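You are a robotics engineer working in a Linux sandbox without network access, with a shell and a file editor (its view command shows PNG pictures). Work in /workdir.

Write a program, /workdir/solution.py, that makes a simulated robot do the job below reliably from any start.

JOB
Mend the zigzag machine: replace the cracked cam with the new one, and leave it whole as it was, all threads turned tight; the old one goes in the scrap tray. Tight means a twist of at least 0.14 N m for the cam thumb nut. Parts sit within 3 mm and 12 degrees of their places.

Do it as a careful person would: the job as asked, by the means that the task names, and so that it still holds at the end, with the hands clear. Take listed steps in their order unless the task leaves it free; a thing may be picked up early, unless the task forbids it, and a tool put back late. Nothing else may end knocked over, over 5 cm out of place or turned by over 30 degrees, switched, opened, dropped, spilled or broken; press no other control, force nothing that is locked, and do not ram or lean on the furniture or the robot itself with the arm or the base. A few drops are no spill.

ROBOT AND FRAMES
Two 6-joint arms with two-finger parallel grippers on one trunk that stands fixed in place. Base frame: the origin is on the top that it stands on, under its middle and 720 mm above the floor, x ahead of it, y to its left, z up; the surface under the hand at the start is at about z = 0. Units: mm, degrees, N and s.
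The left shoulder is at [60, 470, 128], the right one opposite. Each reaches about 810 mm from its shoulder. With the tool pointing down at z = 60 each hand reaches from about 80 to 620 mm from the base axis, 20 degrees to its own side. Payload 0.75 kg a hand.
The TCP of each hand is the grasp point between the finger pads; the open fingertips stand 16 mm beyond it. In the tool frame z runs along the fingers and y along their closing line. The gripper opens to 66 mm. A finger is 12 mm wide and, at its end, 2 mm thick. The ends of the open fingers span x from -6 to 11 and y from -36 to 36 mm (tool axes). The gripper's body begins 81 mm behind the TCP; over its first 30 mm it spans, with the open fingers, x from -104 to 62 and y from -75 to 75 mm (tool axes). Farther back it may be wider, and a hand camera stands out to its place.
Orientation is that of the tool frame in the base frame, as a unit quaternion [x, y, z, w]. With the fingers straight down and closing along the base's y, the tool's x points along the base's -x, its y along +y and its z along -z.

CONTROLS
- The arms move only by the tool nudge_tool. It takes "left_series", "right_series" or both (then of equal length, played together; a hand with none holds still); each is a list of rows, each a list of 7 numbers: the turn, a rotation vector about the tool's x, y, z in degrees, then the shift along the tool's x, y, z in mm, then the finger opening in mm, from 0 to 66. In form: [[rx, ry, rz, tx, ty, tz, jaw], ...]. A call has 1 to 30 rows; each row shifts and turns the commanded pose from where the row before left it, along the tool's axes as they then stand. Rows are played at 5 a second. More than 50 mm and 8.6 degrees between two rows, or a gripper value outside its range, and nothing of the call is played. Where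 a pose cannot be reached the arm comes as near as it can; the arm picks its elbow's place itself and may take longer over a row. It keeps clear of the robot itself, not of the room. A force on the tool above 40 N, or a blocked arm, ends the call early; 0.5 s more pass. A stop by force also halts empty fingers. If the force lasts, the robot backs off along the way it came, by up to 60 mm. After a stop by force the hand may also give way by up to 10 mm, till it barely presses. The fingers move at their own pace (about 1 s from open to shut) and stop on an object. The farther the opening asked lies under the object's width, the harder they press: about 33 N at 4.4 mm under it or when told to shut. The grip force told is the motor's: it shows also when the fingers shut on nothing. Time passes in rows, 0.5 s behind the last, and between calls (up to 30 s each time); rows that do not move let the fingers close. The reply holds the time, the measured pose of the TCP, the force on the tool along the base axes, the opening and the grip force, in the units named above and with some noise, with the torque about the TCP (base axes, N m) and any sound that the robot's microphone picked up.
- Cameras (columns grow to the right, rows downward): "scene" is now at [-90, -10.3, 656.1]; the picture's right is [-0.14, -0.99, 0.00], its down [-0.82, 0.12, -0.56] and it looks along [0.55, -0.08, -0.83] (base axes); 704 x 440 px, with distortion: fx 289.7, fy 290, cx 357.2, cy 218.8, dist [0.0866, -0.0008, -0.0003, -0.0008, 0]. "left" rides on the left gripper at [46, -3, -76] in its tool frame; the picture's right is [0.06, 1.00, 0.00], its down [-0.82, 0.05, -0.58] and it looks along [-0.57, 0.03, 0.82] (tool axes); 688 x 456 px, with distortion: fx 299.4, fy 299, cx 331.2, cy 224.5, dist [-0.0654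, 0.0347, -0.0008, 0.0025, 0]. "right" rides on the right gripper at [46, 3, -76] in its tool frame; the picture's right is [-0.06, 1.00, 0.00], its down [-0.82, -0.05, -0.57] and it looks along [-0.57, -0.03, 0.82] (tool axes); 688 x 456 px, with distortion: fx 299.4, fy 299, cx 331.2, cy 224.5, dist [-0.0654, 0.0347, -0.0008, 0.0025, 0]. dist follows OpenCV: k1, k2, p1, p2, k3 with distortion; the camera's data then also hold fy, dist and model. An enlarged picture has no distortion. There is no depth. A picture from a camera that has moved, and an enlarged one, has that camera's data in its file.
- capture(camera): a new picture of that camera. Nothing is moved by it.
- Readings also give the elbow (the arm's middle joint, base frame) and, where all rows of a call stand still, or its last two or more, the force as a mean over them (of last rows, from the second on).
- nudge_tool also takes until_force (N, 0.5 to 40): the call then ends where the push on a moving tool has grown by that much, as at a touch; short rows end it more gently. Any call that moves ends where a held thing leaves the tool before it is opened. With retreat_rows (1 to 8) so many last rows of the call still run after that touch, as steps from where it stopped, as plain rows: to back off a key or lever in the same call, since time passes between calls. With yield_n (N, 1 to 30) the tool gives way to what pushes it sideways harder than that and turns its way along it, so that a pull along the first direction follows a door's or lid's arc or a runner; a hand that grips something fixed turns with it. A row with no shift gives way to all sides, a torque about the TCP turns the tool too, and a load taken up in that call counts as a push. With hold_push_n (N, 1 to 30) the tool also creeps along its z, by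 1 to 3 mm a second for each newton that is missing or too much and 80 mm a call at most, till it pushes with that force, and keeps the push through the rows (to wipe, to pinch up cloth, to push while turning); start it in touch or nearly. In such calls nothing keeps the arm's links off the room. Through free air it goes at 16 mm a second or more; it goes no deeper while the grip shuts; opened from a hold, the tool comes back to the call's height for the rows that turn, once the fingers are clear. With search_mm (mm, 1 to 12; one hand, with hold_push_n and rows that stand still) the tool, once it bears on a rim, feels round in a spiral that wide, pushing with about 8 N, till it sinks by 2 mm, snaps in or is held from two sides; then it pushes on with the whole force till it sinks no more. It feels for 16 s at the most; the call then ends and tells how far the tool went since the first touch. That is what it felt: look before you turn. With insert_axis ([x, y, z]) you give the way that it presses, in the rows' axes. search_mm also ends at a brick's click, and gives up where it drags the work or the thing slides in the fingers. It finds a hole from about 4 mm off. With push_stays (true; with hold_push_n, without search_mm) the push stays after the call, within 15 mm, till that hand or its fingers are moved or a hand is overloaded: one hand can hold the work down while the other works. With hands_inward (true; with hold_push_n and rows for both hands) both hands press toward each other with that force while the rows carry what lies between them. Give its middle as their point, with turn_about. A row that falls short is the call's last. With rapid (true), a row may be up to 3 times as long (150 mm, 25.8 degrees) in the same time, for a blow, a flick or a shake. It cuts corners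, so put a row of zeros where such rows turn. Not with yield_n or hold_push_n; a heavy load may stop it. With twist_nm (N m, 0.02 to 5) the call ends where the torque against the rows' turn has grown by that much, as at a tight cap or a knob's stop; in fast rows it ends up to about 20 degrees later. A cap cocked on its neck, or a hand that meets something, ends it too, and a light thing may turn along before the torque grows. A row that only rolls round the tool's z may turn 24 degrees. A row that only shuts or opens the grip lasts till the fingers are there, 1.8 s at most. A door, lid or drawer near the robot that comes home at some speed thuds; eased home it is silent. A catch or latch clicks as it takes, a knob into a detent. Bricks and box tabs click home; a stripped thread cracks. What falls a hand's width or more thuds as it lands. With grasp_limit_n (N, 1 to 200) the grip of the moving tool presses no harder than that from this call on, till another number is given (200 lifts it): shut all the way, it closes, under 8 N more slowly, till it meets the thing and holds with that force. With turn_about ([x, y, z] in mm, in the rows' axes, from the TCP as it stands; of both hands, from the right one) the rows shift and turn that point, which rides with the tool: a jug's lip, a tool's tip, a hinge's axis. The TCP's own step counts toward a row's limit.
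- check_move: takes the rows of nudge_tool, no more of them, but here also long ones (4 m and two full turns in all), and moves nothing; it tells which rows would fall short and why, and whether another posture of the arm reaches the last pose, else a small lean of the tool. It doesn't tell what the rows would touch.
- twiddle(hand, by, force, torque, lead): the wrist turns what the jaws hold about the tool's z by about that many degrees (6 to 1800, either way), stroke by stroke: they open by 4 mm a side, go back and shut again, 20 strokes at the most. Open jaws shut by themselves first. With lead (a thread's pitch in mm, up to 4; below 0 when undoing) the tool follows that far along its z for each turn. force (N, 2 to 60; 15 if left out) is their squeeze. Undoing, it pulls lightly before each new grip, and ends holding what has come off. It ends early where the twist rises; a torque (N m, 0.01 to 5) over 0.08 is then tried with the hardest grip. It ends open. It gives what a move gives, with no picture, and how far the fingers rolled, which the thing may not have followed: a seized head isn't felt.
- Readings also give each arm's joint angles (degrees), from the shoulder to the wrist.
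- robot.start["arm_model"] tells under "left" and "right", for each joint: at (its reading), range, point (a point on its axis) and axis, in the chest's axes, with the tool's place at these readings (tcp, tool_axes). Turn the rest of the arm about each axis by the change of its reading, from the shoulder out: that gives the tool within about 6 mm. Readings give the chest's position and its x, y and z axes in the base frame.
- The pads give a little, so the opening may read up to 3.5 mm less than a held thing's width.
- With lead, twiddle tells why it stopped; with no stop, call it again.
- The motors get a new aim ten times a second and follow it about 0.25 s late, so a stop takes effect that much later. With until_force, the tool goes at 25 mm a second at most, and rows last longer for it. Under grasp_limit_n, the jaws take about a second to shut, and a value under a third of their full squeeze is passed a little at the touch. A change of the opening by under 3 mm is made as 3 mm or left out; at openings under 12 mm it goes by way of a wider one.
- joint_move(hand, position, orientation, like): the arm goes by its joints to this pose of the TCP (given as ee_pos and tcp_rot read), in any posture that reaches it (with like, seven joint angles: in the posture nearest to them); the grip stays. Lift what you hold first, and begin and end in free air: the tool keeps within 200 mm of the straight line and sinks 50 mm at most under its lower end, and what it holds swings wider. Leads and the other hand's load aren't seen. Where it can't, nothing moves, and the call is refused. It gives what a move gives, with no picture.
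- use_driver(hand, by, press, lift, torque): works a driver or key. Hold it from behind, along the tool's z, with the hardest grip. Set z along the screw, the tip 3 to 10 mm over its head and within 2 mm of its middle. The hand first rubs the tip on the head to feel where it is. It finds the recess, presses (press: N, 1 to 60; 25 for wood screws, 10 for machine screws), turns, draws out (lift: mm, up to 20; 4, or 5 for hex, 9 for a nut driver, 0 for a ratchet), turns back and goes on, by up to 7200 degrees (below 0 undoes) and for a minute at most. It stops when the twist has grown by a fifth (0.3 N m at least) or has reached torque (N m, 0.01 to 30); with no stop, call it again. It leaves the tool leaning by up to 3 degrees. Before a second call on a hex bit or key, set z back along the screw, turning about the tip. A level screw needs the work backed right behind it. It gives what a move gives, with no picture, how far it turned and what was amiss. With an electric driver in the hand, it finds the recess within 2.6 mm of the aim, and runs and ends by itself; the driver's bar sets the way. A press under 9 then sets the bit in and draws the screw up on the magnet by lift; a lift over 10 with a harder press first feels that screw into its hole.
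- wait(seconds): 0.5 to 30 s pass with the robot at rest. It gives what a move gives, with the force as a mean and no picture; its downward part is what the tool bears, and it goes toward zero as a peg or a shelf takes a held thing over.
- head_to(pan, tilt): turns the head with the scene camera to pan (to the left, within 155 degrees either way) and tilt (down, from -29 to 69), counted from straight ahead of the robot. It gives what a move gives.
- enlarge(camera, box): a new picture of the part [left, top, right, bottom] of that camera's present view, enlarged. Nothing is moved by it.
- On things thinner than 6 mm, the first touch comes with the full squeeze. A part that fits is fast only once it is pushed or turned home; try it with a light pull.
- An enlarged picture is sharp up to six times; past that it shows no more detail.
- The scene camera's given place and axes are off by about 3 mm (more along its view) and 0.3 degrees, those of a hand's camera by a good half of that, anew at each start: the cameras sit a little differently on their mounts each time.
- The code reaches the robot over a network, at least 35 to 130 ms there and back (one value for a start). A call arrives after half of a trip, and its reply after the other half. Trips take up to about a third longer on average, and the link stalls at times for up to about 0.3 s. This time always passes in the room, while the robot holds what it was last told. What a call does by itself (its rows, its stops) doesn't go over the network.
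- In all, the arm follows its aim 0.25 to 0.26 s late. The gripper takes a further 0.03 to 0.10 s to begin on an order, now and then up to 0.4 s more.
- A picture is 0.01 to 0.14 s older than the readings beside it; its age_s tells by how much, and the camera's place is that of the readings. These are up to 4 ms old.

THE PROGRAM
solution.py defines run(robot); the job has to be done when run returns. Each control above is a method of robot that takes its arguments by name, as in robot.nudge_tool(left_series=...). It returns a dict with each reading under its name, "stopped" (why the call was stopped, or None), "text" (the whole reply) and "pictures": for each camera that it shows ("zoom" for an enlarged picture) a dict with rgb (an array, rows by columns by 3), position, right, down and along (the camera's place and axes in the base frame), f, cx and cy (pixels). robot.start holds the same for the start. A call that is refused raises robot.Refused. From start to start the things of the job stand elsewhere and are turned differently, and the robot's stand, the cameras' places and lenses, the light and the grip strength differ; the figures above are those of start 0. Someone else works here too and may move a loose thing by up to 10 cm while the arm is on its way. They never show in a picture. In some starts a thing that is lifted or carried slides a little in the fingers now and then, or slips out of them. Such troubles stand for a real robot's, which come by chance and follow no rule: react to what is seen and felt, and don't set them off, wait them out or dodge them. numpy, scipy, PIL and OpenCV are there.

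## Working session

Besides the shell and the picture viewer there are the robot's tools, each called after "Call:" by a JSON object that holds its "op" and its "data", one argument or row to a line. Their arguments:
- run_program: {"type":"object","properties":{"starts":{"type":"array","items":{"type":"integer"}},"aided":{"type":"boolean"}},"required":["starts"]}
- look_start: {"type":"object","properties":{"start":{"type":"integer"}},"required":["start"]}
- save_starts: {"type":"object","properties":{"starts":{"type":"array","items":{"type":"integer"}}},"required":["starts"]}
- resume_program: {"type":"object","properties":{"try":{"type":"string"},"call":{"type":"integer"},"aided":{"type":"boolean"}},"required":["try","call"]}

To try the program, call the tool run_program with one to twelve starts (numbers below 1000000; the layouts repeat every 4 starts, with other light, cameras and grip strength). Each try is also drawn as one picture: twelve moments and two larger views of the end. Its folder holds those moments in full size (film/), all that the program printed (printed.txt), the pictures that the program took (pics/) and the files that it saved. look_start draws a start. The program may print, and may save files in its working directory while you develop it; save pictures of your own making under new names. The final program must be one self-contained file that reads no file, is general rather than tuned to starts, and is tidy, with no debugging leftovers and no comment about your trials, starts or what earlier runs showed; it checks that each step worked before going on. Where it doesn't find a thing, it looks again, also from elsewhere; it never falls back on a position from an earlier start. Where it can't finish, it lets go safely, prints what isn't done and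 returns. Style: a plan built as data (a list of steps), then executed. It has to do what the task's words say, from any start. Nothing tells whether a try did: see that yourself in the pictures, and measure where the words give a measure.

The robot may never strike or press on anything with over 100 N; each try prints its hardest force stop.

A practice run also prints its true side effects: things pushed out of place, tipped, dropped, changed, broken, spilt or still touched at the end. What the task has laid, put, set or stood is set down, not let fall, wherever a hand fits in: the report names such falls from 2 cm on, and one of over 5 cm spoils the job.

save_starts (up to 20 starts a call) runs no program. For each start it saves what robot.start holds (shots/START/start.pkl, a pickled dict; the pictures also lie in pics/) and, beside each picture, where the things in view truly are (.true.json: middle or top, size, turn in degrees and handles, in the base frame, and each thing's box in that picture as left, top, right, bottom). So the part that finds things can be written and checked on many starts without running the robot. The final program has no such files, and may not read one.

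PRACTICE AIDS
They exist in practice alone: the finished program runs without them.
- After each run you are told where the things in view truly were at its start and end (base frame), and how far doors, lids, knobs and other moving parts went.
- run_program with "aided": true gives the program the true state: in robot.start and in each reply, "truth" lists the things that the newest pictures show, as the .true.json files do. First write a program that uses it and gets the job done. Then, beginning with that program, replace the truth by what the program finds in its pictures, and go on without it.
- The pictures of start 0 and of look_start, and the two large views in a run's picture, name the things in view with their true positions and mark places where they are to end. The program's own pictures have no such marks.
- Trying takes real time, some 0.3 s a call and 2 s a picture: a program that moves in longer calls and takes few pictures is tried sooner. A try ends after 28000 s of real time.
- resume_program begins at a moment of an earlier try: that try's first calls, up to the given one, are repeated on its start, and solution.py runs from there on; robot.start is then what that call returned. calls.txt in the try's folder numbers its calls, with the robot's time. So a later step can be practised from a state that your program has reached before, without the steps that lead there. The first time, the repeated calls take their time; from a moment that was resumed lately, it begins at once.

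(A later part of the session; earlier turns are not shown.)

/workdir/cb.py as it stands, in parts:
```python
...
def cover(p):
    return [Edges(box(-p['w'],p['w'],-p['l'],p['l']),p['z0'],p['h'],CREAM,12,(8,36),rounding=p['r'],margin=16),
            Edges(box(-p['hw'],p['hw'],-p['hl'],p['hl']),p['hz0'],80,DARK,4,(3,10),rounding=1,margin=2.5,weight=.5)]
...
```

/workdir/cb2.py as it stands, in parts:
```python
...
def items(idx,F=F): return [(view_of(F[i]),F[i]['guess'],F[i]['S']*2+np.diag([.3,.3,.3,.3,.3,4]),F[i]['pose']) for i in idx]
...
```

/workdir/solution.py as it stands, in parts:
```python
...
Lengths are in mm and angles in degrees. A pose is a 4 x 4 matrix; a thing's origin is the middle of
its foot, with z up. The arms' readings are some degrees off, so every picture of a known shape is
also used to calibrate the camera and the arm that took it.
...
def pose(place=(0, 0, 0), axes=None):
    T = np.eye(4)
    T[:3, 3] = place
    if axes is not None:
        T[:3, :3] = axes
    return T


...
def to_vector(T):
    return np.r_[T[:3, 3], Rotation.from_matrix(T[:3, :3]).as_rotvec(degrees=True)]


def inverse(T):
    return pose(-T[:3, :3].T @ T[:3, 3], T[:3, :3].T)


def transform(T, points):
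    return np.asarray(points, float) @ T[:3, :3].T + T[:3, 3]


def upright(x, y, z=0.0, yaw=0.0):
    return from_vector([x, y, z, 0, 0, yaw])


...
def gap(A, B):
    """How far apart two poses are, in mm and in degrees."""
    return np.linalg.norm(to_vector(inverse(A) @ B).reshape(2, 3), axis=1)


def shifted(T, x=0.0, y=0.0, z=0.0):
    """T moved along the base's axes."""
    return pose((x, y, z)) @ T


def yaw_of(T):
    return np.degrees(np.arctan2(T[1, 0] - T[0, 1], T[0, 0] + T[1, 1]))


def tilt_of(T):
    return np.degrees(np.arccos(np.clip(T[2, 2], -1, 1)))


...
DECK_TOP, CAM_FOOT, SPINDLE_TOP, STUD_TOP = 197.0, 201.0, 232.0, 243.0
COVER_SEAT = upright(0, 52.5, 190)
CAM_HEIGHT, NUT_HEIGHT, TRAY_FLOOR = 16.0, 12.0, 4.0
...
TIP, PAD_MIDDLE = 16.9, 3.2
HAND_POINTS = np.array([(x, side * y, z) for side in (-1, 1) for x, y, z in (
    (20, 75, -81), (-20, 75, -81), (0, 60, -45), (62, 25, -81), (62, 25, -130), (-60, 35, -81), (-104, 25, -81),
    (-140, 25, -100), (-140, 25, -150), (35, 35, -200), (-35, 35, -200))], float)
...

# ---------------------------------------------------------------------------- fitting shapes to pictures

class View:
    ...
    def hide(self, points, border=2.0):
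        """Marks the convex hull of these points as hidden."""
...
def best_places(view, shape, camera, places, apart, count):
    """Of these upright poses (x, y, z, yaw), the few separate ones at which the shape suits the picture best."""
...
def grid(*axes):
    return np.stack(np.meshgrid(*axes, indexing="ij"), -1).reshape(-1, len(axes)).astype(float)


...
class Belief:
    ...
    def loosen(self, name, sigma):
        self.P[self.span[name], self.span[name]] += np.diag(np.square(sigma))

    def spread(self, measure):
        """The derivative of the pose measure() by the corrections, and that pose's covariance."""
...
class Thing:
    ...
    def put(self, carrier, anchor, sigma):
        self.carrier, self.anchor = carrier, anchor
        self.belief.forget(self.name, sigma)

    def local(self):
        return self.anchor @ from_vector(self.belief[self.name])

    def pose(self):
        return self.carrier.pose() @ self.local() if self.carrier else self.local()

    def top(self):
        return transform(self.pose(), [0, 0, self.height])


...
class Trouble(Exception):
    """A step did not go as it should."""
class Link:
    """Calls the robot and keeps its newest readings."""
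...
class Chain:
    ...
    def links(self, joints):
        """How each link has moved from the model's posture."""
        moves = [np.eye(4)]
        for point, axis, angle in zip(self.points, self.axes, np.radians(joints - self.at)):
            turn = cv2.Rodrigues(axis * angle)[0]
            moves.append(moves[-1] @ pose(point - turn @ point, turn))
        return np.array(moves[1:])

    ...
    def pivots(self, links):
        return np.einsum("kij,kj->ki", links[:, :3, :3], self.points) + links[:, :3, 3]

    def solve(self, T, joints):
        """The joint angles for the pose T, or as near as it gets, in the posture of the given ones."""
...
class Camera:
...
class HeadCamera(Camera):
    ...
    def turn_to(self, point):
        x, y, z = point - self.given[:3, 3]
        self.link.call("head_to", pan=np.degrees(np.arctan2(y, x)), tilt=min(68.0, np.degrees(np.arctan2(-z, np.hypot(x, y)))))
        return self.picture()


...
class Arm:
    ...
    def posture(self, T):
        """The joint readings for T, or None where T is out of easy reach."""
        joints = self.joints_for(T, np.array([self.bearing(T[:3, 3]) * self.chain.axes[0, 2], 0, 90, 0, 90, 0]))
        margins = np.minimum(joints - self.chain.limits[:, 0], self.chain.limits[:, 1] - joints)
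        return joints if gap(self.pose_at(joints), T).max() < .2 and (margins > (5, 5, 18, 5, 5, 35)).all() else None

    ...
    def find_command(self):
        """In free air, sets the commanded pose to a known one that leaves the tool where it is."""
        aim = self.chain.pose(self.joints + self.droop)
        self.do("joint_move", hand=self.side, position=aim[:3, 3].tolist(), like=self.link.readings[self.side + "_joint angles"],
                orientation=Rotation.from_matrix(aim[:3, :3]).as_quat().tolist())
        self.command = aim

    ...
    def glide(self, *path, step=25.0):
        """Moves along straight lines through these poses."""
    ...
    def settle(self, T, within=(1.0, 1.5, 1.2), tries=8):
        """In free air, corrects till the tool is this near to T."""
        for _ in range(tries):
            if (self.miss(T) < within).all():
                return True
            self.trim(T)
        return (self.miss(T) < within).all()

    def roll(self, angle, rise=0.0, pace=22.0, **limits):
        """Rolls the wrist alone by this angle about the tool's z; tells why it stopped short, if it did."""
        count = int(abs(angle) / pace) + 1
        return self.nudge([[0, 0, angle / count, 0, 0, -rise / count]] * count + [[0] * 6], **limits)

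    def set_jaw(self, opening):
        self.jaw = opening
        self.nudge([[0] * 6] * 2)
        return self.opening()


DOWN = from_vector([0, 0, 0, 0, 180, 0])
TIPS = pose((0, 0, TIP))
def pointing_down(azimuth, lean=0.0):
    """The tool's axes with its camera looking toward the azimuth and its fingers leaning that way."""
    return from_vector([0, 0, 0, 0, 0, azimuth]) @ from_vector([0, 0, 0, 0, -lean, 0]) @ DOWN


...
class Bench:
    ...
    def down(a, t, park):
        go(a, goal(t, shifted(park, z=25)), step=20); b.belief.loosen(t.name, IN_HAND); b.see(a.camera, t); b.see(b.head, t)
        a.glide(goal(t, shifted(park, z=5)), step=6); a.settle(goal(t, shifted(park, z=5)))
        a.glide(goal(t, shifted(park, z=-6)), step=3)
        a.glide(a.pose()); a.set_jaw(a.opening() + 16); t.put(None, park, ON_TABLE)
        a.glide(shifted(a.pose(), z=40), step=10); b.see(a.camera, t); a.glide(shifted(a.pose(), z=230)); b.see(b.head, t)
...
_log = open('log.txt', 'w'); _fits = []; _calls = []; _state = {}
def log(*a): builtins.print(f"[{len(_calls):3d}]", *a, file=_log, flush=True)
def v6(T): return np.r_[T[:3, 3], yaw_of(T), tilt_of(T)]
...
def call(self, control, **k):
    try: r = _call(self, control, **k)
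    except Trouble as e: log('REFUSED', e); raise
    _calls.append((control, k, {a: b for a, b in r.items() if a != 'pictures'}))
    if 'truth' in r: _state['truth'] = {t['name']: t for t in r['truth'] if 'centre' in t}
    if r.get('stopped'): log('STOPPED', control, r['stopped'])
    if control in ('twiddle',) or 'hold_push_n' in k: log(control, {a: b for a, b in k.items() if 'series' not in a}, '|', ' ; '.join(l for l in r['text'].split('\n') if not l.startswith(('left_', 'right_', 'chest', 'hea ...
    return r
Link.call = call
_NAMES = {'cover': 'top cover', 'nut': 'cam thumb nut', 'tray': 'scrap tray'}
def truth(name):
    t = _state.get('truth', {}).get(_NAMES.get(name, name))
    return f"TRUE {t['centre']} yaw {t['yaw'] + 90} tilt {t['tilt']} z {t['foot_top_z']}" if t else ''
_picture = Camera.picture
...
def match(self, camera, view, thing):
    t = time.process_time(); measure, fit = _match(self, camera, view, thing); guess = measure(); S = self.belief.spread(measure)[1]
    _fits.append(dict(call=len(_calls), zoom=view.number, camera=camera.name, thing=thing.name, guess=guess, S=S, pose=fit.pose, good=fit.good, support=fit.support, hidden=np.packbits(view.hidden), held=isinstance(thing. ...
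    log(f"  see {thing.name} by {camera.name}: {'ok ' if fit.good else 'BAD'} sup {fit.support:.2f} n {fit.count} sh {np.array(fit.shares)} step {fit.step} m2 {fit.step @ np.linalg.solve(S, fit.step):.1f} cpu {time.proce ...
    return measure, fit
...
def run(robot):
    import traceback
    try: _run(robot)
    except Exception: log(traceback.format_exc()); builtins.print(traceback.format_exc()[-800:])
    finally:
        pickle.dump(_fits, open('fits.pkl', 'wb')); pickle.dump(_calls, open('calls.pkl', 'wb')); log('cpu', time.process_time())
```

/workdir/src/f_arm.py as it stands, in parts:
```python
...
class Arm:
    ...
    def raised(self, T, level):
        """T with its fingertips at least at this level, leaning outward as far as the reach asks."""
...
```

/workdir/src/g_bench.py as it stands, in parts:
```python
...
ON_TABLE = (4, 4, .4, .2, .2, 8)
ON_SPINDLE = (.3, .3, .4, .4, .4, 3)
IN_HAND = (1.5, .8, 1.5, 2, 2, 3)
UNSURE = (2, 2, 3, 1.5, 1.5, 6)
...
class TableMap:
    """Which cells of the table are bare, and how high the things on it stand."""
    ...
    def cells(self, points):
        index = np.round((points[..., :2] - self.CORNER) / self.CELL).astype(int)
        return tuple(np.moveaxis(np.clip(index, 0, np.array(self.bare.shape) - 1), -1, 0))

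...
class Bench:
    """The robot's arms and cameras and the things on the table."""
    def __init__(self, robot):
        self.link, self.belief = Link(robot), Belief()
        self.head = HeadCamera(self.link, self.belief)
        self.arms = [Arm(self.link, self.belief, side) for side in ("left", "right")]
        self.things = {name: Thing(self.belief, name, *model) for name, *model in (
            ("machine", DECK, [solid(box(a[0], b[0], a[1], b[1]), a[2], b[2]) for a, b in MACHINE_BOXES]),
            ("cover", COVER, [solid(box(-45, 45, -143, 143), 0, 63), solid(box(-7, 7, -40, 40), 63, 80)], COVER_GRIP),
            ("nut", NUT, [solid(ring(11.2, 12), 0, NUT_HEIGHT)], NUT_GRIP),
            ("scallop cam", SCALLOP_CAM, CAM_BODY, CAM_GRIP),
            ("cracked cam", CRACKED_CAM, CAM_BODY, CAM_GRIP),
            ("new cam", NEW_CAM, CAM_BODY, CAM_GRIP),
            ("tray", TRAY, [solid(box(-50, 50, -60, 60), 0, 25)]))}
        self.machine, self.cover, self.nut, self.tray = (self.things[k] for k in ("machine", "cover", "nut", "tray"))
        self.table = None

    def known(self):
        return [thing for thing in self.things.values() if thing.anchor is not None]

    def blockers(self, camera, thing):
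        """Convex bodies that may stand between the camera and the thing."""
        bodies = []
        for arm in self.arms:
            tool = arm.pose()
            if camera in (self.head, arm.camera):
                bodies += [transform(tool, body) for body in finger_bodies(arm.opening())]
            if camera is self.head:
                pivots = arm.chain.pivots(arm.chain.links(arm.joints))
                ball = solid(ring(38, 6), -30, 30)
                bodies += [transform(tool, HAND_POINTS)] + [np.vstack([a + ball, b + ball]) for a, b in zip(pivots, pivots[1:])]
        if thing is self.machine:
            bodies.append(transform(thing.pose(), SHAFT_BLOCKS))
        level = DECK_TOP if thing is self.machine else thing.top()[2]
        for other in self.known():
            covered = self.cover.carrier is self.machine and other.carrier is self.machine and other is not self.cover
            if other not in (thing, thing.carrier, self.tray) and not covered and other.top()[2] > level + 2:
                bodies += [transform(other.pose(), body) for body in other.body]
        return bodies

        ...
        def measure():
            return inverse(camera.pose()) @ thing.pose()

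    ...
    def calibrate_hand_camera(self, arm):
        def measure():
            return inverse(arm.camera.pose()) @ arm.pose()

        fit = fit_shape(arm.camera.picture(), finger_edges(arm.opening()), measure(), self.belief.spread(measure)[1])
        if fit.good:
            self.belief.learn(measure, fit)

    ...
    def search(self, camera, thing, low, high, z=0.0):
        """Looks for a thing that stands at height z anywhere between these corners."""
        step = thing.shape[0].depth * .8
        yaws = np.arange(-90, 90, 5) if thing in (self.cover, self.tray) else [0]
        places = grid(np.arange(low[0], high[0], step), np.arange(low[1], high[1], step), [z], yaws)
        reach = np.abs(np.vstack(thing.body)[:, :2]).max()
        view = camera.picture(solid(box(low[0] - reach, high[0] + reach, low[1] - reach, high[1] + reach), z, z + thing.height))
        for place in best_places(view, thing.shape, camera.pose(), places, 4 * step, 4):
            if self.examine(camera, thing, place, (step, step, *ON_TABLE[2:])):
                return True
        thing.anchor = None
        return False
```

```bash
cd /workdir && python3 - <<'E'
s=open('src/g_bench.py').read()
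s=s.replace('''        for place in best_places(view, thing.shape, camera.pose(), places, 4 * step, 4):''','''        for other in self.known():
            if other not in (thing, self.tray) and other.top()[2] > z + 5:
                for body in other.body:
                    view.hide(transform(inverse(camera.pose()) @ other.pose(), body))
        for place in best_places(view, thing.shape[:1], camera.pose(), places, 4 * step, 4):''')
s+='''
    def find(self, thing, near=None):
        """Looks for a thing on the table: round where it was, then all over."""
        if near is not None and self.search(self.head, thing, near[:2] - 130, near[:2] + 130):
            return
        for y in (280, -280):
            self.head.turn_to(np.array([250, y, 0.]))
            for corner in grid((-40, 280), (y - 280, y)):
                if self.search(self.head, thing, corner, corner + (330, 290)):
                    return self.face_machine()
        self.face_machine()
        raise Trouble(f"the {thing.name} is nowhere to be seen")

    def face_machine(self):
        self.head.turn_to(self.machine.top() * [1, 1, .4] + [60, 60, 0])

    def keep_track(self, thing):
        """Makes sure of a loose thing's place; someone may have moved it."""
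        near = None
        if thing.anchor is not None:
            near = thing.top()
            self.belief.loosen(thing.name, (1, 1, 0, 0, 0, 1))
            if self.see(self.head, thing):
                return
        self.find(thing, near)
'''
open('src/g_bench.py','w').write(s)
E
cat > src/h_hands.py <<'E'


# ---------------------------------------------------------------------------- handling things

def grip_pose(grip, heading, lean):
    """The tool's pose in the axes of a thing that it holds."""
    return pose((0, 0, grip.height)) @ pointing_down(heading, lean) @ pose((-grip.ahead, 0, -TIP))


class Hands:
    """Chooses arms and grips, and picks things up and sets them down."""

    def __init__(self, bench):
        self.bench, self.belief = bench, bench.belief

    # ------------------------------------------------------------------------ choosing

    def effort(self, arm, T, heights):
        """How awkward a tool pose is for the arm; infinite where it is out of reach or would hit something."""
        table, tips = self.bench.table, (T @ TIPS)[:3, 3]
        radius = np.linalg.norm(tips[:2] - arm.shoulder[:2])
        hand = np.vstack([tips + share * (transform(T, HAND_POINTS) - tips) for share in (.5, .75, 1)])
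        if not 150 < radius < 620 or (hand[:, 2] < heights[0][table.cells(hand)] + 10).any():
            return np.inf
        joints = arm.posture(T)
        if joints is None or arm.posture(shifted(T, z=10)) is None:
            return np.inf
        elbow, wrist = arm.chain.pivots(arm.chain.links(joints))[[2, 4]]
        forearm = np.linspace(elbow, wrist, 8)[2:]
        if (forearm[:, 2] < heights[1][table.cells(forearm)] + 45).any():
            return np.inf
        crowding = (hand[:, 2] < heights[1][table.cells(hand)] + 10).mean()
        return (joints[5] / 60) ** 2 + (joints[3] / 30) ** 2 + (radius / 400) ** 2 + 30 * crowding

    def choose(self, thing, targets, arms=None):
        """The arm, the grip and the target pose with which a thing is best moved, or None."""
        stack = [other for other in self.bench.known() if other.carrier is self.bench.machine and other is not self.bench.cover]
        heights = [self.bench.table.heights([thing] + stack, margin) for margin in (10, 32)]
        options = []
        for arm in arms or self.bench.arms:
            for rank, lean in enumerate(thing.grip.leans):
                for heading in thing.grip.headings:
                    grip = grip_pose(thing.grip, heading, lean)
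                    options.append((rank + self.effort(arm, thing.pose() @ grip, heights), arm, grip))
        least, best = np.inf, None
        for first, arm, grip in sorted(options, key=lambda option: option[0]):
            for target in targets if first + 1 < least else ():
                total = first + self.effort(arm, target @ grip, heights)
                if total < least:
                    least, best = total, (arm, grip, target)
        return best

    def free_places(self, thing, arm):
        """Poses on the bare table, well apart from everything else, where the arm could leave the thing."""
        table = self.bench.table
        room, places = table.room(), grid(np.arange(60, 600, 16), np.arange(-560, 560, 16), [0])
        radius = np.linalg.norm(places[:, :2] - arm.shoulder[:2], axis=1)
        if thing is self.bench.cover:
            places = grid(np.arange(60, 600, 16), np.arange(-560, 560, 16), [0], np.arange(-90, 90, 15))
            radius = np.linalg.norm(places[:, :2] - arm.shoulder[:2], axis=1)
            along = np.c_[-np.sin(np.radians(places[:, 3])), np.cos(np.radians(places[:, 3]))]
            spare = np.min([room[table.cells(places[:, :2] + k * along)] for k in range(-110, 111, 22)], 0) - 52
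            cost = ((radius - 440) / 80) ** 2 + (places[:, 3] / 40) ** 2 - np.minimum(spare, 40) / 8
            turns = (0, 180)
        else:
            spare = room[table.cells(places)] - 30
            cost = ((radius - 320) / 80) ** 2 - np.minimum(spare, 50) / 10
            places, turns = np.c_[places, np.zeros(len(places))], range(0, 360, 20)
        cost[spare < 5] = np.inf
        for _ in range(8):
            if np.isfinite(cost.min()):
                x, y, z, yaw = places[cost.argmin()]
                cost[np.linalg.norm(places[:, :2] - (x, y), axis=1) < 50] = np.inf
                yield [upright(x, y, z, yaw + turn) for turn in turns]

    # ------------------------------------------------------------------------ moving

    def load(self, arm):
        return next((thing for thing in self.bench.known() if thing.carrier is arm), None)

    def level(self, arm):
        """The height at which the fingertips and their load pass over everything."""
        load = self.load(arm)
        tops = [thing.top()[2] for thing in self.bench.known() if thing is not load]
        return max(tops + [STUD_TOP]) + 25 + (load.grip.height if load else 0)

    def travel(self, arm, goal):
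        arm.travel(goal, self.level(arm))
        arm.settle(goal, (2.5, 3.5, 2), 3)

    def rest(self, arm):
        if gap(arm.pose(), arm.home)[0] > 30:
            arm.travel(arm.home, self.level(arm))

    def holding(self, thing, target):
        """The tool pose at which the held thing is at the target."""
        return target @ inverse(thing.local())

    def check_hold(self, thing):
        """Looks how the thing lies in the fingers now."""
        arm = thing.carrier
        if abs(arm.opening() - thing.grip.width) > 3.5:
            raise Trouble(f"the {thing.name} is not in the fingers as it should be")
        self.belief.loosen(thing.name, .4 * np.array(IN_HAND))
        if not self.bench.see(arm.camera, thing):
            self.belief.loosen(thing.name, 3 * np.array(IN_HAND))
            if not self.bench.see(arm.camera, thing):
                raise Trouble(f"the {thing.name} does not show in the fingers")

    def reach_for(self, arm, thing, grip):
        """Brings the open fingers round a thing, looking at it on the way."""
        bench = self.bench
        arm.jaw = thing.grip.opening
        over = arm.raised(thing.pose() @ grip, thing.top()[2] + 45)
        self.travel(arm, over)
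        for height in (thing.height - thing.grip.height + 12, 0, None):
            if thing.carrier is bench.machine and thing is not bench.cover:
                bench.see(arm.camera, bench.machine)
            if not bench.see(arm.camera, thing):
                raise Trouble(f"the {thing.name} is not where it was")
            if height is not None:
                goal = shifted(thing.pose() @ grip, z=height)
                arm.glide(goal, step=6)
                arm.settle(goal, (1.5, 3, 1.5) if height else (1.2, 1.3, 1.2), 6)

    def grasp(self, arm, thing):
        opening = arm.set_jaw(0)
        if abs(opening - thing.grip.width) > 2.5:
            arm.set_jaw(thing.grip.opening + 14)
            raise Trouble(f"the fingers shut to {opening} mm on the {thing.name}")

    def take_over(self, arm, thing):
        thing.put(arm, inverse(arm.pose()) @ thing.pose(), (1, 1, .5, .7, .7, 2))
        self.check_hold(thing)

    def lift(self, thing, height):
        """Draws a held thing straight up till its foot is at this height."""
        arm = thing.carrier
        arm.glide(shifted(arm.pose(), z=height - thing.pose()[2, 3]), step=6)

    def press(self, thing, target, depth=6.0):
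        """Lowers a held thing as if to this depth under the target; tells how high over the target it stays."""
        arm = thing.carrier
        arm.glide(self.holding(thing, shifted(target, z=-depth)), step=3)
        return thing.pose()[2, 3] - target[2, 3]

    def let_go(self, thing, carrier, sigma):
        """Opens the fingers round a thing that now bears on its carrier, and draws back."""
        arm, T = thing.carrier, thing.pose()
        arm.glide(arm.pose())
        arm.set_jaw(thing.grip.opening)
        T = upright(*T[:3, 3], yaw_of(T))
        thing.put(carrier, inverse(carrier.pose()) @ T if carrier else T, sigma)
        arm.glide(arm.raised(arm.pose(), thing.top()[2] + 25), step=8)

    def set_down(self, thing, target):
        """Sets a held thing down at the target, feeling for the surface."""
        arm = thing.carrier
        self.check_hold(thing)
        arm.glide(self.holding(thing, shifted(target, z=6)), step=8)
        for depth in (5, 10, 15):
            if self.press(thing, target, depth) > 3 - depth:
                break
        self.let_go(thing, None, ON_TABLE)
        thing.anchor[2, 3] = target[2, 3]
        self.bench.see(arm.camera, thing)
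E
cat > src/i_job.py <<'E'


# ---------------------------------------------------------------------------- the job

SEATS = {"cracked cam": upright(0, 0, CAM_FOOT), "new cam": upright(0, 0, CAM_FOOT),
         "scallop cam": upright(0, 0, CAM_FOOT + CAM_HEIGHT), "nut": upright(0, 0, CAM_FOOT + 2 * CAM_HEIGHT),
         "cover": COVER_SEAT}
STROKE = 135.0  # how far the wrist rolls to either side while it turns the nut
PITCH = 1.0


class Job:
    def __init__(self, robot):
        self.bench = Bench(robot)
        self.hands = Hands(self.bench)

    def seat(self, thing):
        return self.bench.machine.pose() @ SEATS[thing.name]

    def take_stock(self):
        """With the hands out of the way, looks where the loose things are and where the table is bare."""
        bench = self.bench
        for arm in bench.arms:
            self.hands.rest(arm)
        for thing in bench.known():
            if thing.carrier is None and thing is not bench.machine and thing.name != "cracked cam":
                bench.keep_track(thing)
        bench.table = TableMap(bench, bench.head.picture())

    # ------------------------------------------------------------------------ steps

    def survey(self, cover):
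        bench, machine = self.bench, self.bench.machine
        for arm in bench.arms:
            bench.calibrate_hand_camera(arm)
            arm.find_command()
        for y in (0, 250, -250):
            bench.head.turn_to(np.array([260, y, 100.]))
            if bench.search(bench.head, cover, (100, y - 250), (500, y + 250), COVER_SEAT[2, 3]):
                break
        else:
            raise Trouble("the machine is nowhere to be seen")
        machine.put(None, cover.pose() @ inverse(COVER_SEAT), (3, 3, .4, .1, .1, 1))
        cover.put(machine, COVER_SEAT, (.6, .6, .3, .1, .1, .2))
        for name in ("cracked cam", "scallop cam", "nut"):
            bench.things[name].put(machine, SEATS[name], ON_SPINDLE)
        bench.face_machine()
        bench.see(bench.head, cover)
        bench.find(bench.things["new cam"])
        bench.find(bench.tray)

    def plan_aside(self, thing, arms=None):
        bench = self.bench
        for arm in arms or sorted(bench.arms, key=lambda arm: np.linalg.norm(arm.shoulder - bench.things["new cam"].top())):
            for targets in self.hands.free_places(thing, arm):
                choice = self.hands.choose(thing, targets, [arm])
                if choice:
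                    return choice
        raise Trouble(f"there is no place to leave the {thing.name}")

    def take_off(self, arm, thing, grip):
        bench, hands = self.bench, self.hands
        hands.reach_for(arm, thing, grip)
        if thing is bench.nut:
            self.undo_nut(arm)
        else:
            hands.grasp(arm, thing)
            hands.take_over(arm, thing)
        hands.lift(thing, STUD_TOP + (20 if thing is bench.cover else 8))

    def put_aside(self, thing):
        bench, hands = self.bench, self.hands
        self.take_stock()
        if thing is not bench.cover:
            bench.see(bench.head, bench.machine)
        arm, grip, target = self.plan_aside(thing)
        self.take_off(arm, thing, grip)
        hands.travel(arm, hands.holding(thing, shifted(target, z=25)))
        hands.set_down(thing, target)

    def regrip_nut(self, arm, wrist, height):
        """Rolls the open hand to a wrist angle and takes the nut anew, whose foot is at this height."""
        nut = self.bench.nut
        arm.set_jaw(nut.grip.opening)
        arm.roll(wrist - arm.wrist())
        x, y, _ = self.seat(nut)[:3, 3]
        arm.settle(upright(x, y, height + .5) @ grip_pose(nut.grip, yaw_of(arm.pose() @ DOWN), 0), (1.2, 1.7, 1.2), 5)
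        self.hands.grasp(arm, nut)

    def undo_nut(self, arm):
        nut = self.bench.nut
        for _ in range(20):
            self.regrip_nut(arm, STROKE, nut.pose()[2, 3])
            arm.roll(-2 * STROKE)
            nut.anchor = shifted(nut.anchor, z=PITCH * 2 * STROKE / 360)
            before = arm.pose()
            arm.glide(shifted(before, z=6), step=3)
            if arm.pose()[2, 3] > before[2, 3] + 3.5:
                nut.put(arm, inverse(before) @ nut.pose(), IN_HAND)
                return self.hands.check_hold(nut)
            arm.glide(before)
        raise Trouble("the nut does not come off")

    def scrap(self, cam):
        bench, hands, tray = self.bench, self.hands, self.bench.tray
        self.take_stock()
        choice = hands.choose(cam, [tray.pose() @ upright(0, 0, TRAY_FLOOR, yaw) for yaw in range(0, 360, 20)])
        if not choice:
            raise Trouble("neither hand reaches both the cracked cam and the tray")
        arm, grip, target = choice
        self.take_off(arm, cam, grip)
        place = inverse(tray.pose()) @ target
        hands.travel(arm, hands.holding(cam, shifted(target, z=110)))
        if not bench.see(arm.camera, tray):
            raise Trouble("the tray is not where it was")
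        target = tray.pose() @ place
        arm.glide(hands.holding(cam, shifted(target, z=30)))
        hands.set_down(cam, target)

    def fetch(self, thing, targets):
        """Picks a thing up from the table in a grip that suits one of the targets, which is returned."""
        hands = self.hands
        choice = hands.choose(thing, targets)
        if not choice:
            raise Trouble(f"no hand can bring the {thing.name} to the machine")
        arm, grip, target = choice
        hands.reach_for(arm, thing, grip)
        hands.grasp(arm, thing)
        hands.take_over(arm, thing)
        hands.lift(thing, thing.pose()[2, 3] + 20)
        return target

    def line_up(self, thing, place, within):
        """Brings a held thing to a place given in the machine's axes, by eye."""
        bench, hands, arm = self.bench, self.hands, thing.carrier
        bench.see(arm.camera, bench.machine)
        hands.check_hold(thing)
        goal = hands.holding(thing, bench.machine.pose() @ place)
        arm.glide(goal, step=5)
        return arm.settle(goal, within)

    def fit_cam(self, cam):
        bench, hands, machine = self.bench, self.hands, self.bench.machine
        self.take_stock()
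        self.fetch(cam, [upright(0, 0, STUD_TOP - SEATS[cam.name][2, 3]) @ self.seat(cam)])
        arm = cam.carrier
        hands.travel(arm, arm.raised(hands.holding(cam, machine.pose() @ upright(0, 0, STUD_TOP + 16)), 0))
        self.line_up(cam, upright(-.7, 0, STUD_TOP + 6), (1.5, 2, 1.2))
        self.line_up(cam, upright(-.7, 0, STUD_TOP + 3), (.7, 1.5, 1))
        for attempt in range(6):
            arm.glide(hands.holding(cam, machine.pose() @ upright(0, 0, SPINDLE_TOP + 3)), step=2)
            self.line_up(cam, upright(0, 0, SPINDLE_TOP + 2.5), (.5, 2, 1))
            over = hands.press(cam, machine.pose() @ upright(0, 0, SPINDLE_TOP), 6)
            log("peck", over, truth(cam.name))
            if over < -2.5:
                break
        log("seat", hands.press(cam, self.seat(cam)), truth(cam.name))
        hands.check_hold(cam)
        hands.let_go(cam, machine, UNSURE)
        bench.see(arm.camera, machine)
        bench.see(arm.camera, cam)


PLAN = [
    (Job.survey, "cover", "find the machine, the new cam and the tray"),
    (Job.put_aside, "cover", "take the cover off"),
    (Job.put_aside, "nut", "undo the thumb nut"),
    (Job.put_aside, "scallop cam", "take the scallop cam off"),
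    (Job.scrap, "cracked cam", "lay the cracked cam in the scrap tray"),
    (Job.fit_cam, "new cam", "fit the new cam"),
    (Job.fit_cam, "scallop cam", "refit the scallop cam"),
]


def run(robot):
    job = Job(robot)
    for step, name, text in PLAN:
        step(job, job.bench.things[name])
E
cat > dev/hooks.py <<'E'

# ======================= development hooks (not part of the final program)
import builtins, pickle, time, base64, zlib
np.set_printoptions(precision=2, suppress=True, linewidth=220)
_log = open('log.txt', 'w'); _fits = []; _calls = []; _state = {}; _snaps = {}
def log(*a): builtins.print(f"[{len(_calls):3d}]", *a, file=_log, flush=True)
def print(*a): log('PRINT', *a); builtins.print(*a)
def v6(T): return np.r_[T[:3, 3], yaw_of(T), tilt_of(T)]
_call = Link.call
def call(self, control, **k):
    try: r = _call(self, control, **k)
    except Trouble as e: log('REFUSED', e); raise
    _calls.append((control, k, {a: b for a, b in r.items() if a != 'pictures'}))
    if 'truth' in r: _state['truth'] = {t['name']: t for t in r['truth'] if 'centre' in t}
    if r.get('stopped'): log('STOPPED', control, r['stopped'])
    odd = [l for l in r['text'].split('\n') if not l.startswith(('left_', 'right_', 'chest', 'head pan', 'clock', 'left joints allow', 'right joints allow'))]
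    if odd and control != 'enlarge': log('NOTE', control, {a: b for a, b in k.items() if 'series' not in a}, '|', ' ; '.join(odd))
    return r
Link.call = call
_NAMES = {'cover': 'top cover', 'nut': 'cam thumb nut', 'tray': 'scrap tray'}
def truth(name):
    t = _state.get('truth', {}).get(_NAMES.get(name, name))
    return f"TRUE {t['centre']} yaw {t['yaw'] + 90} tilt {t['tilt']} z {t['foot_top_z']}" if t else ''
_picture = Camera.picture
def picture(self, *a, **k):
    v = _picture(self, *a, **k); v.number = sum(c[0] == 'enlarge' for c in _calls) - 1; return v
Camera.picture = picture
_match = Bench.match
def match(self, camera, view, thing):
    t = time.process_time(); measure, fit = _match(self, camera, view, thing); guess = measure(); S = self.belief.spread(measure)[1]
    _fits.append(dict(call=len(_calls), zoom=view.number, camera=camera.name, thing=thing.name, guess=guess, S=S, pose=fit.pose, good=fit.good, support=fit.support, hidden=np.packbits(view.hidden), held=isinstance(thing.carrier, Arm), on=getattr(thing.carrier, 'name', None), world=camera.pose()))
    _state['fit'] = f"  see#{len(_fits) - 1} {thing.name} by {camera.name}: {'ok ' if fit.good else 'BAD'} sup {fit.support:.2f} n {fit.count} sh {np.array(fit.shares)} step {fit.step.round(1)} m2 {fit.step @ np.linalg.solve(S, fit.step):.1f}"
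    return measure, fit
Bench.match = match
_see = Bench.see
def see(self, camera, thing, *a, **k):
    r = _see(self, camera, thing, *a, **k); T = thing.pose()
    log(_state['fit'], f"-> {T[:3, 3].round(1)} yaw {yaw_of(T):.1f} tilt {tilt_of(T):.1f}" if r else '', truth(thing.name))
    return r
Bench.see = see
def _wrap(name):
    old = getattr(Arm, name)
    def new(self, *path, **k):
        r = old(self, *path, **k); R = self.link.readings; T = self.pose() @ TIPS; s = self.side
        extra = f"miss {(T[:3, 3] - (path[-1] @ TIPS)[:3, 3]).round(1)} {to_vector(T @ inverse(path[-1] @ TIPS))[3:].round(1)}" if np.ndim(path[-1]) == 2 else f"{np.round(path)} {k} -> {r} T {R[s + '_torque']}"
        log(f"  {s[0]} {name} t={R['clock']:.0f} tips {T[:3, 3].round(1)} {extra} q {np.round(self.joints).astype(int)} F {R[s + '_contact_force']} jaw {self.opening()}/{R[s + '_grasp_force']}")
        return r
    setattr(Arm, name, new)
for _n in ('glide', 'trim', 'roll', 'set_jaw'): _wrap(_n)
_tm = TableMap.__init__
def _tminit(self, *a):
    _tm(self, *a); n = _state['maps'] = _state.get('maps', 0) + 1
    cv2.imwrite(f'map{n:02d}.png', np.dstack([self.bare * 200, self.heights([], 0) * .9, self.unknown * 255]).astype('u1')[::-1, ::-1].repeat(4, 0).repeat(4, 1))
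TableMap.__init__ = _tminit
_choose = Hands.choose
def choose(self, thing, *a):
    t = time.process_time(); r = _choose(self, thing, *a)
    log('choose', thing.name, r and (r[0].side, 'az', round(yaw_of(thing.pose() @ r[1] @ DOWN)), 'lean', round(tilt_of(r[1] @ DOWN)), v6(r[2])), f'cpu {time.process_time() - t:.1f}'); return r
Hands.choose = choose
def _lean(start):
    s = {k: v for k, v in start.items() if k != 'pictures'}
    s['pictures'] = {k: {**p, 'rgb': np.zeros_like(p['rgb'])} for k, p in start['pictures'].items()}; return s
def snap(job, label):
    b = job.bench; who = lambda c: None if c is None else getattr(c, 'side', None) or c.name
    _snaps[label] = zlib.compress(pickle.dumps(dict(call=len(_calls) + _state.get('base', 0), start=_state['start'], readings={k: v for k, v in b.link.readings.items() if k != 'pictures'}, belief=dict(b.belief.__dict__), given=b.head.given,
        arms=[{k: getattr(a, k) for k in ('joints', 'command', 'droop', 'jaw')} for a in b.arms],
        things={n: {**{k: v for k, v in t.__dict__.items() if k not in ('belief', 'shape', 'body', 'grip')}, 'carrier': who(t.carrier)} for n, t in b.things.items()},
        job={k: v for k, v in job.__dict__.items() if k not in ('bench', 'hands')})))
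    log('=== SNAP', label, 'call', len(_calls) + _state.get('base', 0))
_jobinit = Job.__init__
def _init(self, robot):
    if RESUME is None:
        _state['start'] = _lean(robot.start); return _jobinit(self, robot)
    s = pickle.loads(zlib.decompress(base64.b64decode(RESUME))); _state['start'] = s['start']; _state['base'] = s['call']
    class Stand:
        start = s['start']
        def __getattr__(_, k): return getattr(robot, k)
    _jobinit(self, Stand()); b = self.bench; b.link.readings.update(s['readings']); b.belief.__dict__.update(s['belief']); b.head.given = s['given']; self.__dict__.update(s['job'])
    log('resumed: clock', s['readings']['clock'], robot.start.get('clock'), s['readings']['left_ee_pos'], robot.start.get('left_ee_pos'))
    for a, d in zip(b.arms, s['arms']): a.__dict__.update(d)
    who = {None: None, **b.things, **{a.side: a for a in b.arms}}
    for n, d in s['things'].items(): b.things[n].__dict__.update({**d, 'carrier': who[d['carrier']]})
Job.__init__ = _init
def _step(i, f, text):
    def g(job, *a):
        if str(i) not in _snaps: snap(job, str(i))
        log('=== STEP', i, text, 't', job.bench.link.readings['clock'], 'cpu', round(time.process_time())); return f(job, *a)
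    return g
PLAN[:] = [(_step(i, p[0], p[-1]), *p[1:]) for i, p in enumerate(PLAN)][FIRST:LAST]
_run = run
def run(robot):
    import traceback
    try: (experiment if 'experiment' in globals() else _run)(robot)
    except Exception: log(traceback.format_exc()); builtins.print(traceback.format_exc()[-600:])
    finally:
        pickle.dump(_fits, open('fits.pkl', 'wb')); pickle.dump(_calls, open('calls.pkl', 'wb')); pickle.dump(_snaps, open('snaps.pkl', 'wb')); log('cpu', time.process_time())
E
cat > mk.py <<'E'
#!/usr/bin/env python3
"""mk.py [run label [last [extra file]]] - builds solution.py with development hooks; 'final' builds it without."""
import sys,glob,pickle,base64,zlib,py_compile
src=''.join(open(f).read() for f in sorted(glob.glob('/workdir/src/*.py'))); a=sys.argv[1:]+[None]*4
if a[0]!='final':
    res,first=None,0
    if a[0] and a[0]!='-':
        z=pickle.load(open(glob.glob(f'/workdir/runs/{a[0]}*/snaps.pkl')[0],'rb'))[a[1]]; res=base64.b64encode(z).decode(); first=int(a[1]) if a[1].isdigit() else 0
        print('resume at call',pickle.loads(zlib.decompress(z))['call'])
    src+=f"\nRESUME, FIRST, LAST = {res!r}, {first}, {int(a[2]) if a[2] and a[2]!='-' else None}\n"+(open(a[3]).read() if a[3] else '')+open('/workdir/dev/hooks.py').read()
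open('/workdir/solution.py','w').write(src); py_compile.compile('/workdir/solution.py',doraise=True); print('built',src.count('\n'))
E
chmod +x mk.py; ./mk.py; head -20 runs/013_start1/calls.txt | cut -c1-150; tail -2 runs/013_start1/calls.txt | cut -c1-150
```

```text
built 1380
1 0.1 s enlarge
2 0.5 s enlarge
3 2.0 s head_to
4 2.1 s enlarge
5 3.8 s enlarge
6 4.3 s enlarge
7 6.3 s enlarge
8 7.0 s enlarge
9 7.8 s joint_move
10 12.4 s nudge_tool
11 12.5 s enlarge
12 14.3 s nudge_tool
13 14.4 s enlarge
14 16.4 s nudge_tool
15 18.0 s nudge_tool
16 18.1 s enlarge
17 21.4 s nudge_tool
18 26.1 s nudge_tool
19 29.5 s nudge_tool
20 30.7 s nudge_tool
247 349.3 s enlarge
248 349.4 s enlarge
```

Call:
{"op": "run_program", "data": {
  "starts": [0],
  "aided": true
}}

```text
start 0: the program ran to its end; ended at 383 s after 275 calls; force stops 0; side effects: zz cam is still touched; picture: runs/014_start0/film.png
truly, at the start (base frame, mm): new cam middle [165.0, 320.0, 8.0], turned -65.0 degrees; top cover middle [195.0, 57.0, 230.0], turned -90.0 degrees; scrap tray top [145.0, -260.0, 4.0], turned -90.0 degrees; leaflet middle [411.0, -307.0, 133.0], turned -86.0 degrees; fabric bolt middle [360.0, -800.0, 203.0], turned -91.0 degrees; scrap tray middle [145.0, -260.0, 13.0], turned -90.0 degrees
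truly, at the end (base frame, mm): new cam middle [195.0, 5.0, 209.0], turned -90.0 degrees; top cover middle [508.0, 430.0, 40.0], turned -60.0 degrees; cam thumb nut middle [362.0, 383.0, 6.0], turned -30.0 degrees; cracked cam middle [147.0, -260.0, 12.0], turned -111.0 degrees; scrap tray top [145.0, -260.0, 4.0], turned -90.0 degrees; zigzag machine middle [195.0, 55.0, 122.0], turned -90.0 degrees; leaflet middle [411.0, -307.0, 133.0], turned -86.0 degrees; scrap tray middle [145.0, -260.0, 13.0], turned -90.0 degrees; fabric bolt middle [360.0, -800.0, 203.0], turned -91.0 degrees
[name])
    ~~~~^^^^^^^^^^^^^^^^^^^^^^^^^^^^^
  File "solution.py", line 1371, in g
    log('=== STEP', i, text, 't', job.bench.link.readings['clock'], 'cpu', round(time.process_time())); return f(job, *a)
                                                                                                               ~^^^^^^^^^
  File "solution.py", line 1262, in fit_cam
    hands.check_hold(cam)
    ~~~~~~~~~~~~~~~~^^^^^
  File "solution.py", line 1046, in check_hold
    raise Trouble(f"the {thing.name} does not show in the fingers")
<run_path>.Trouble: the new cam does not show in the fingers
```

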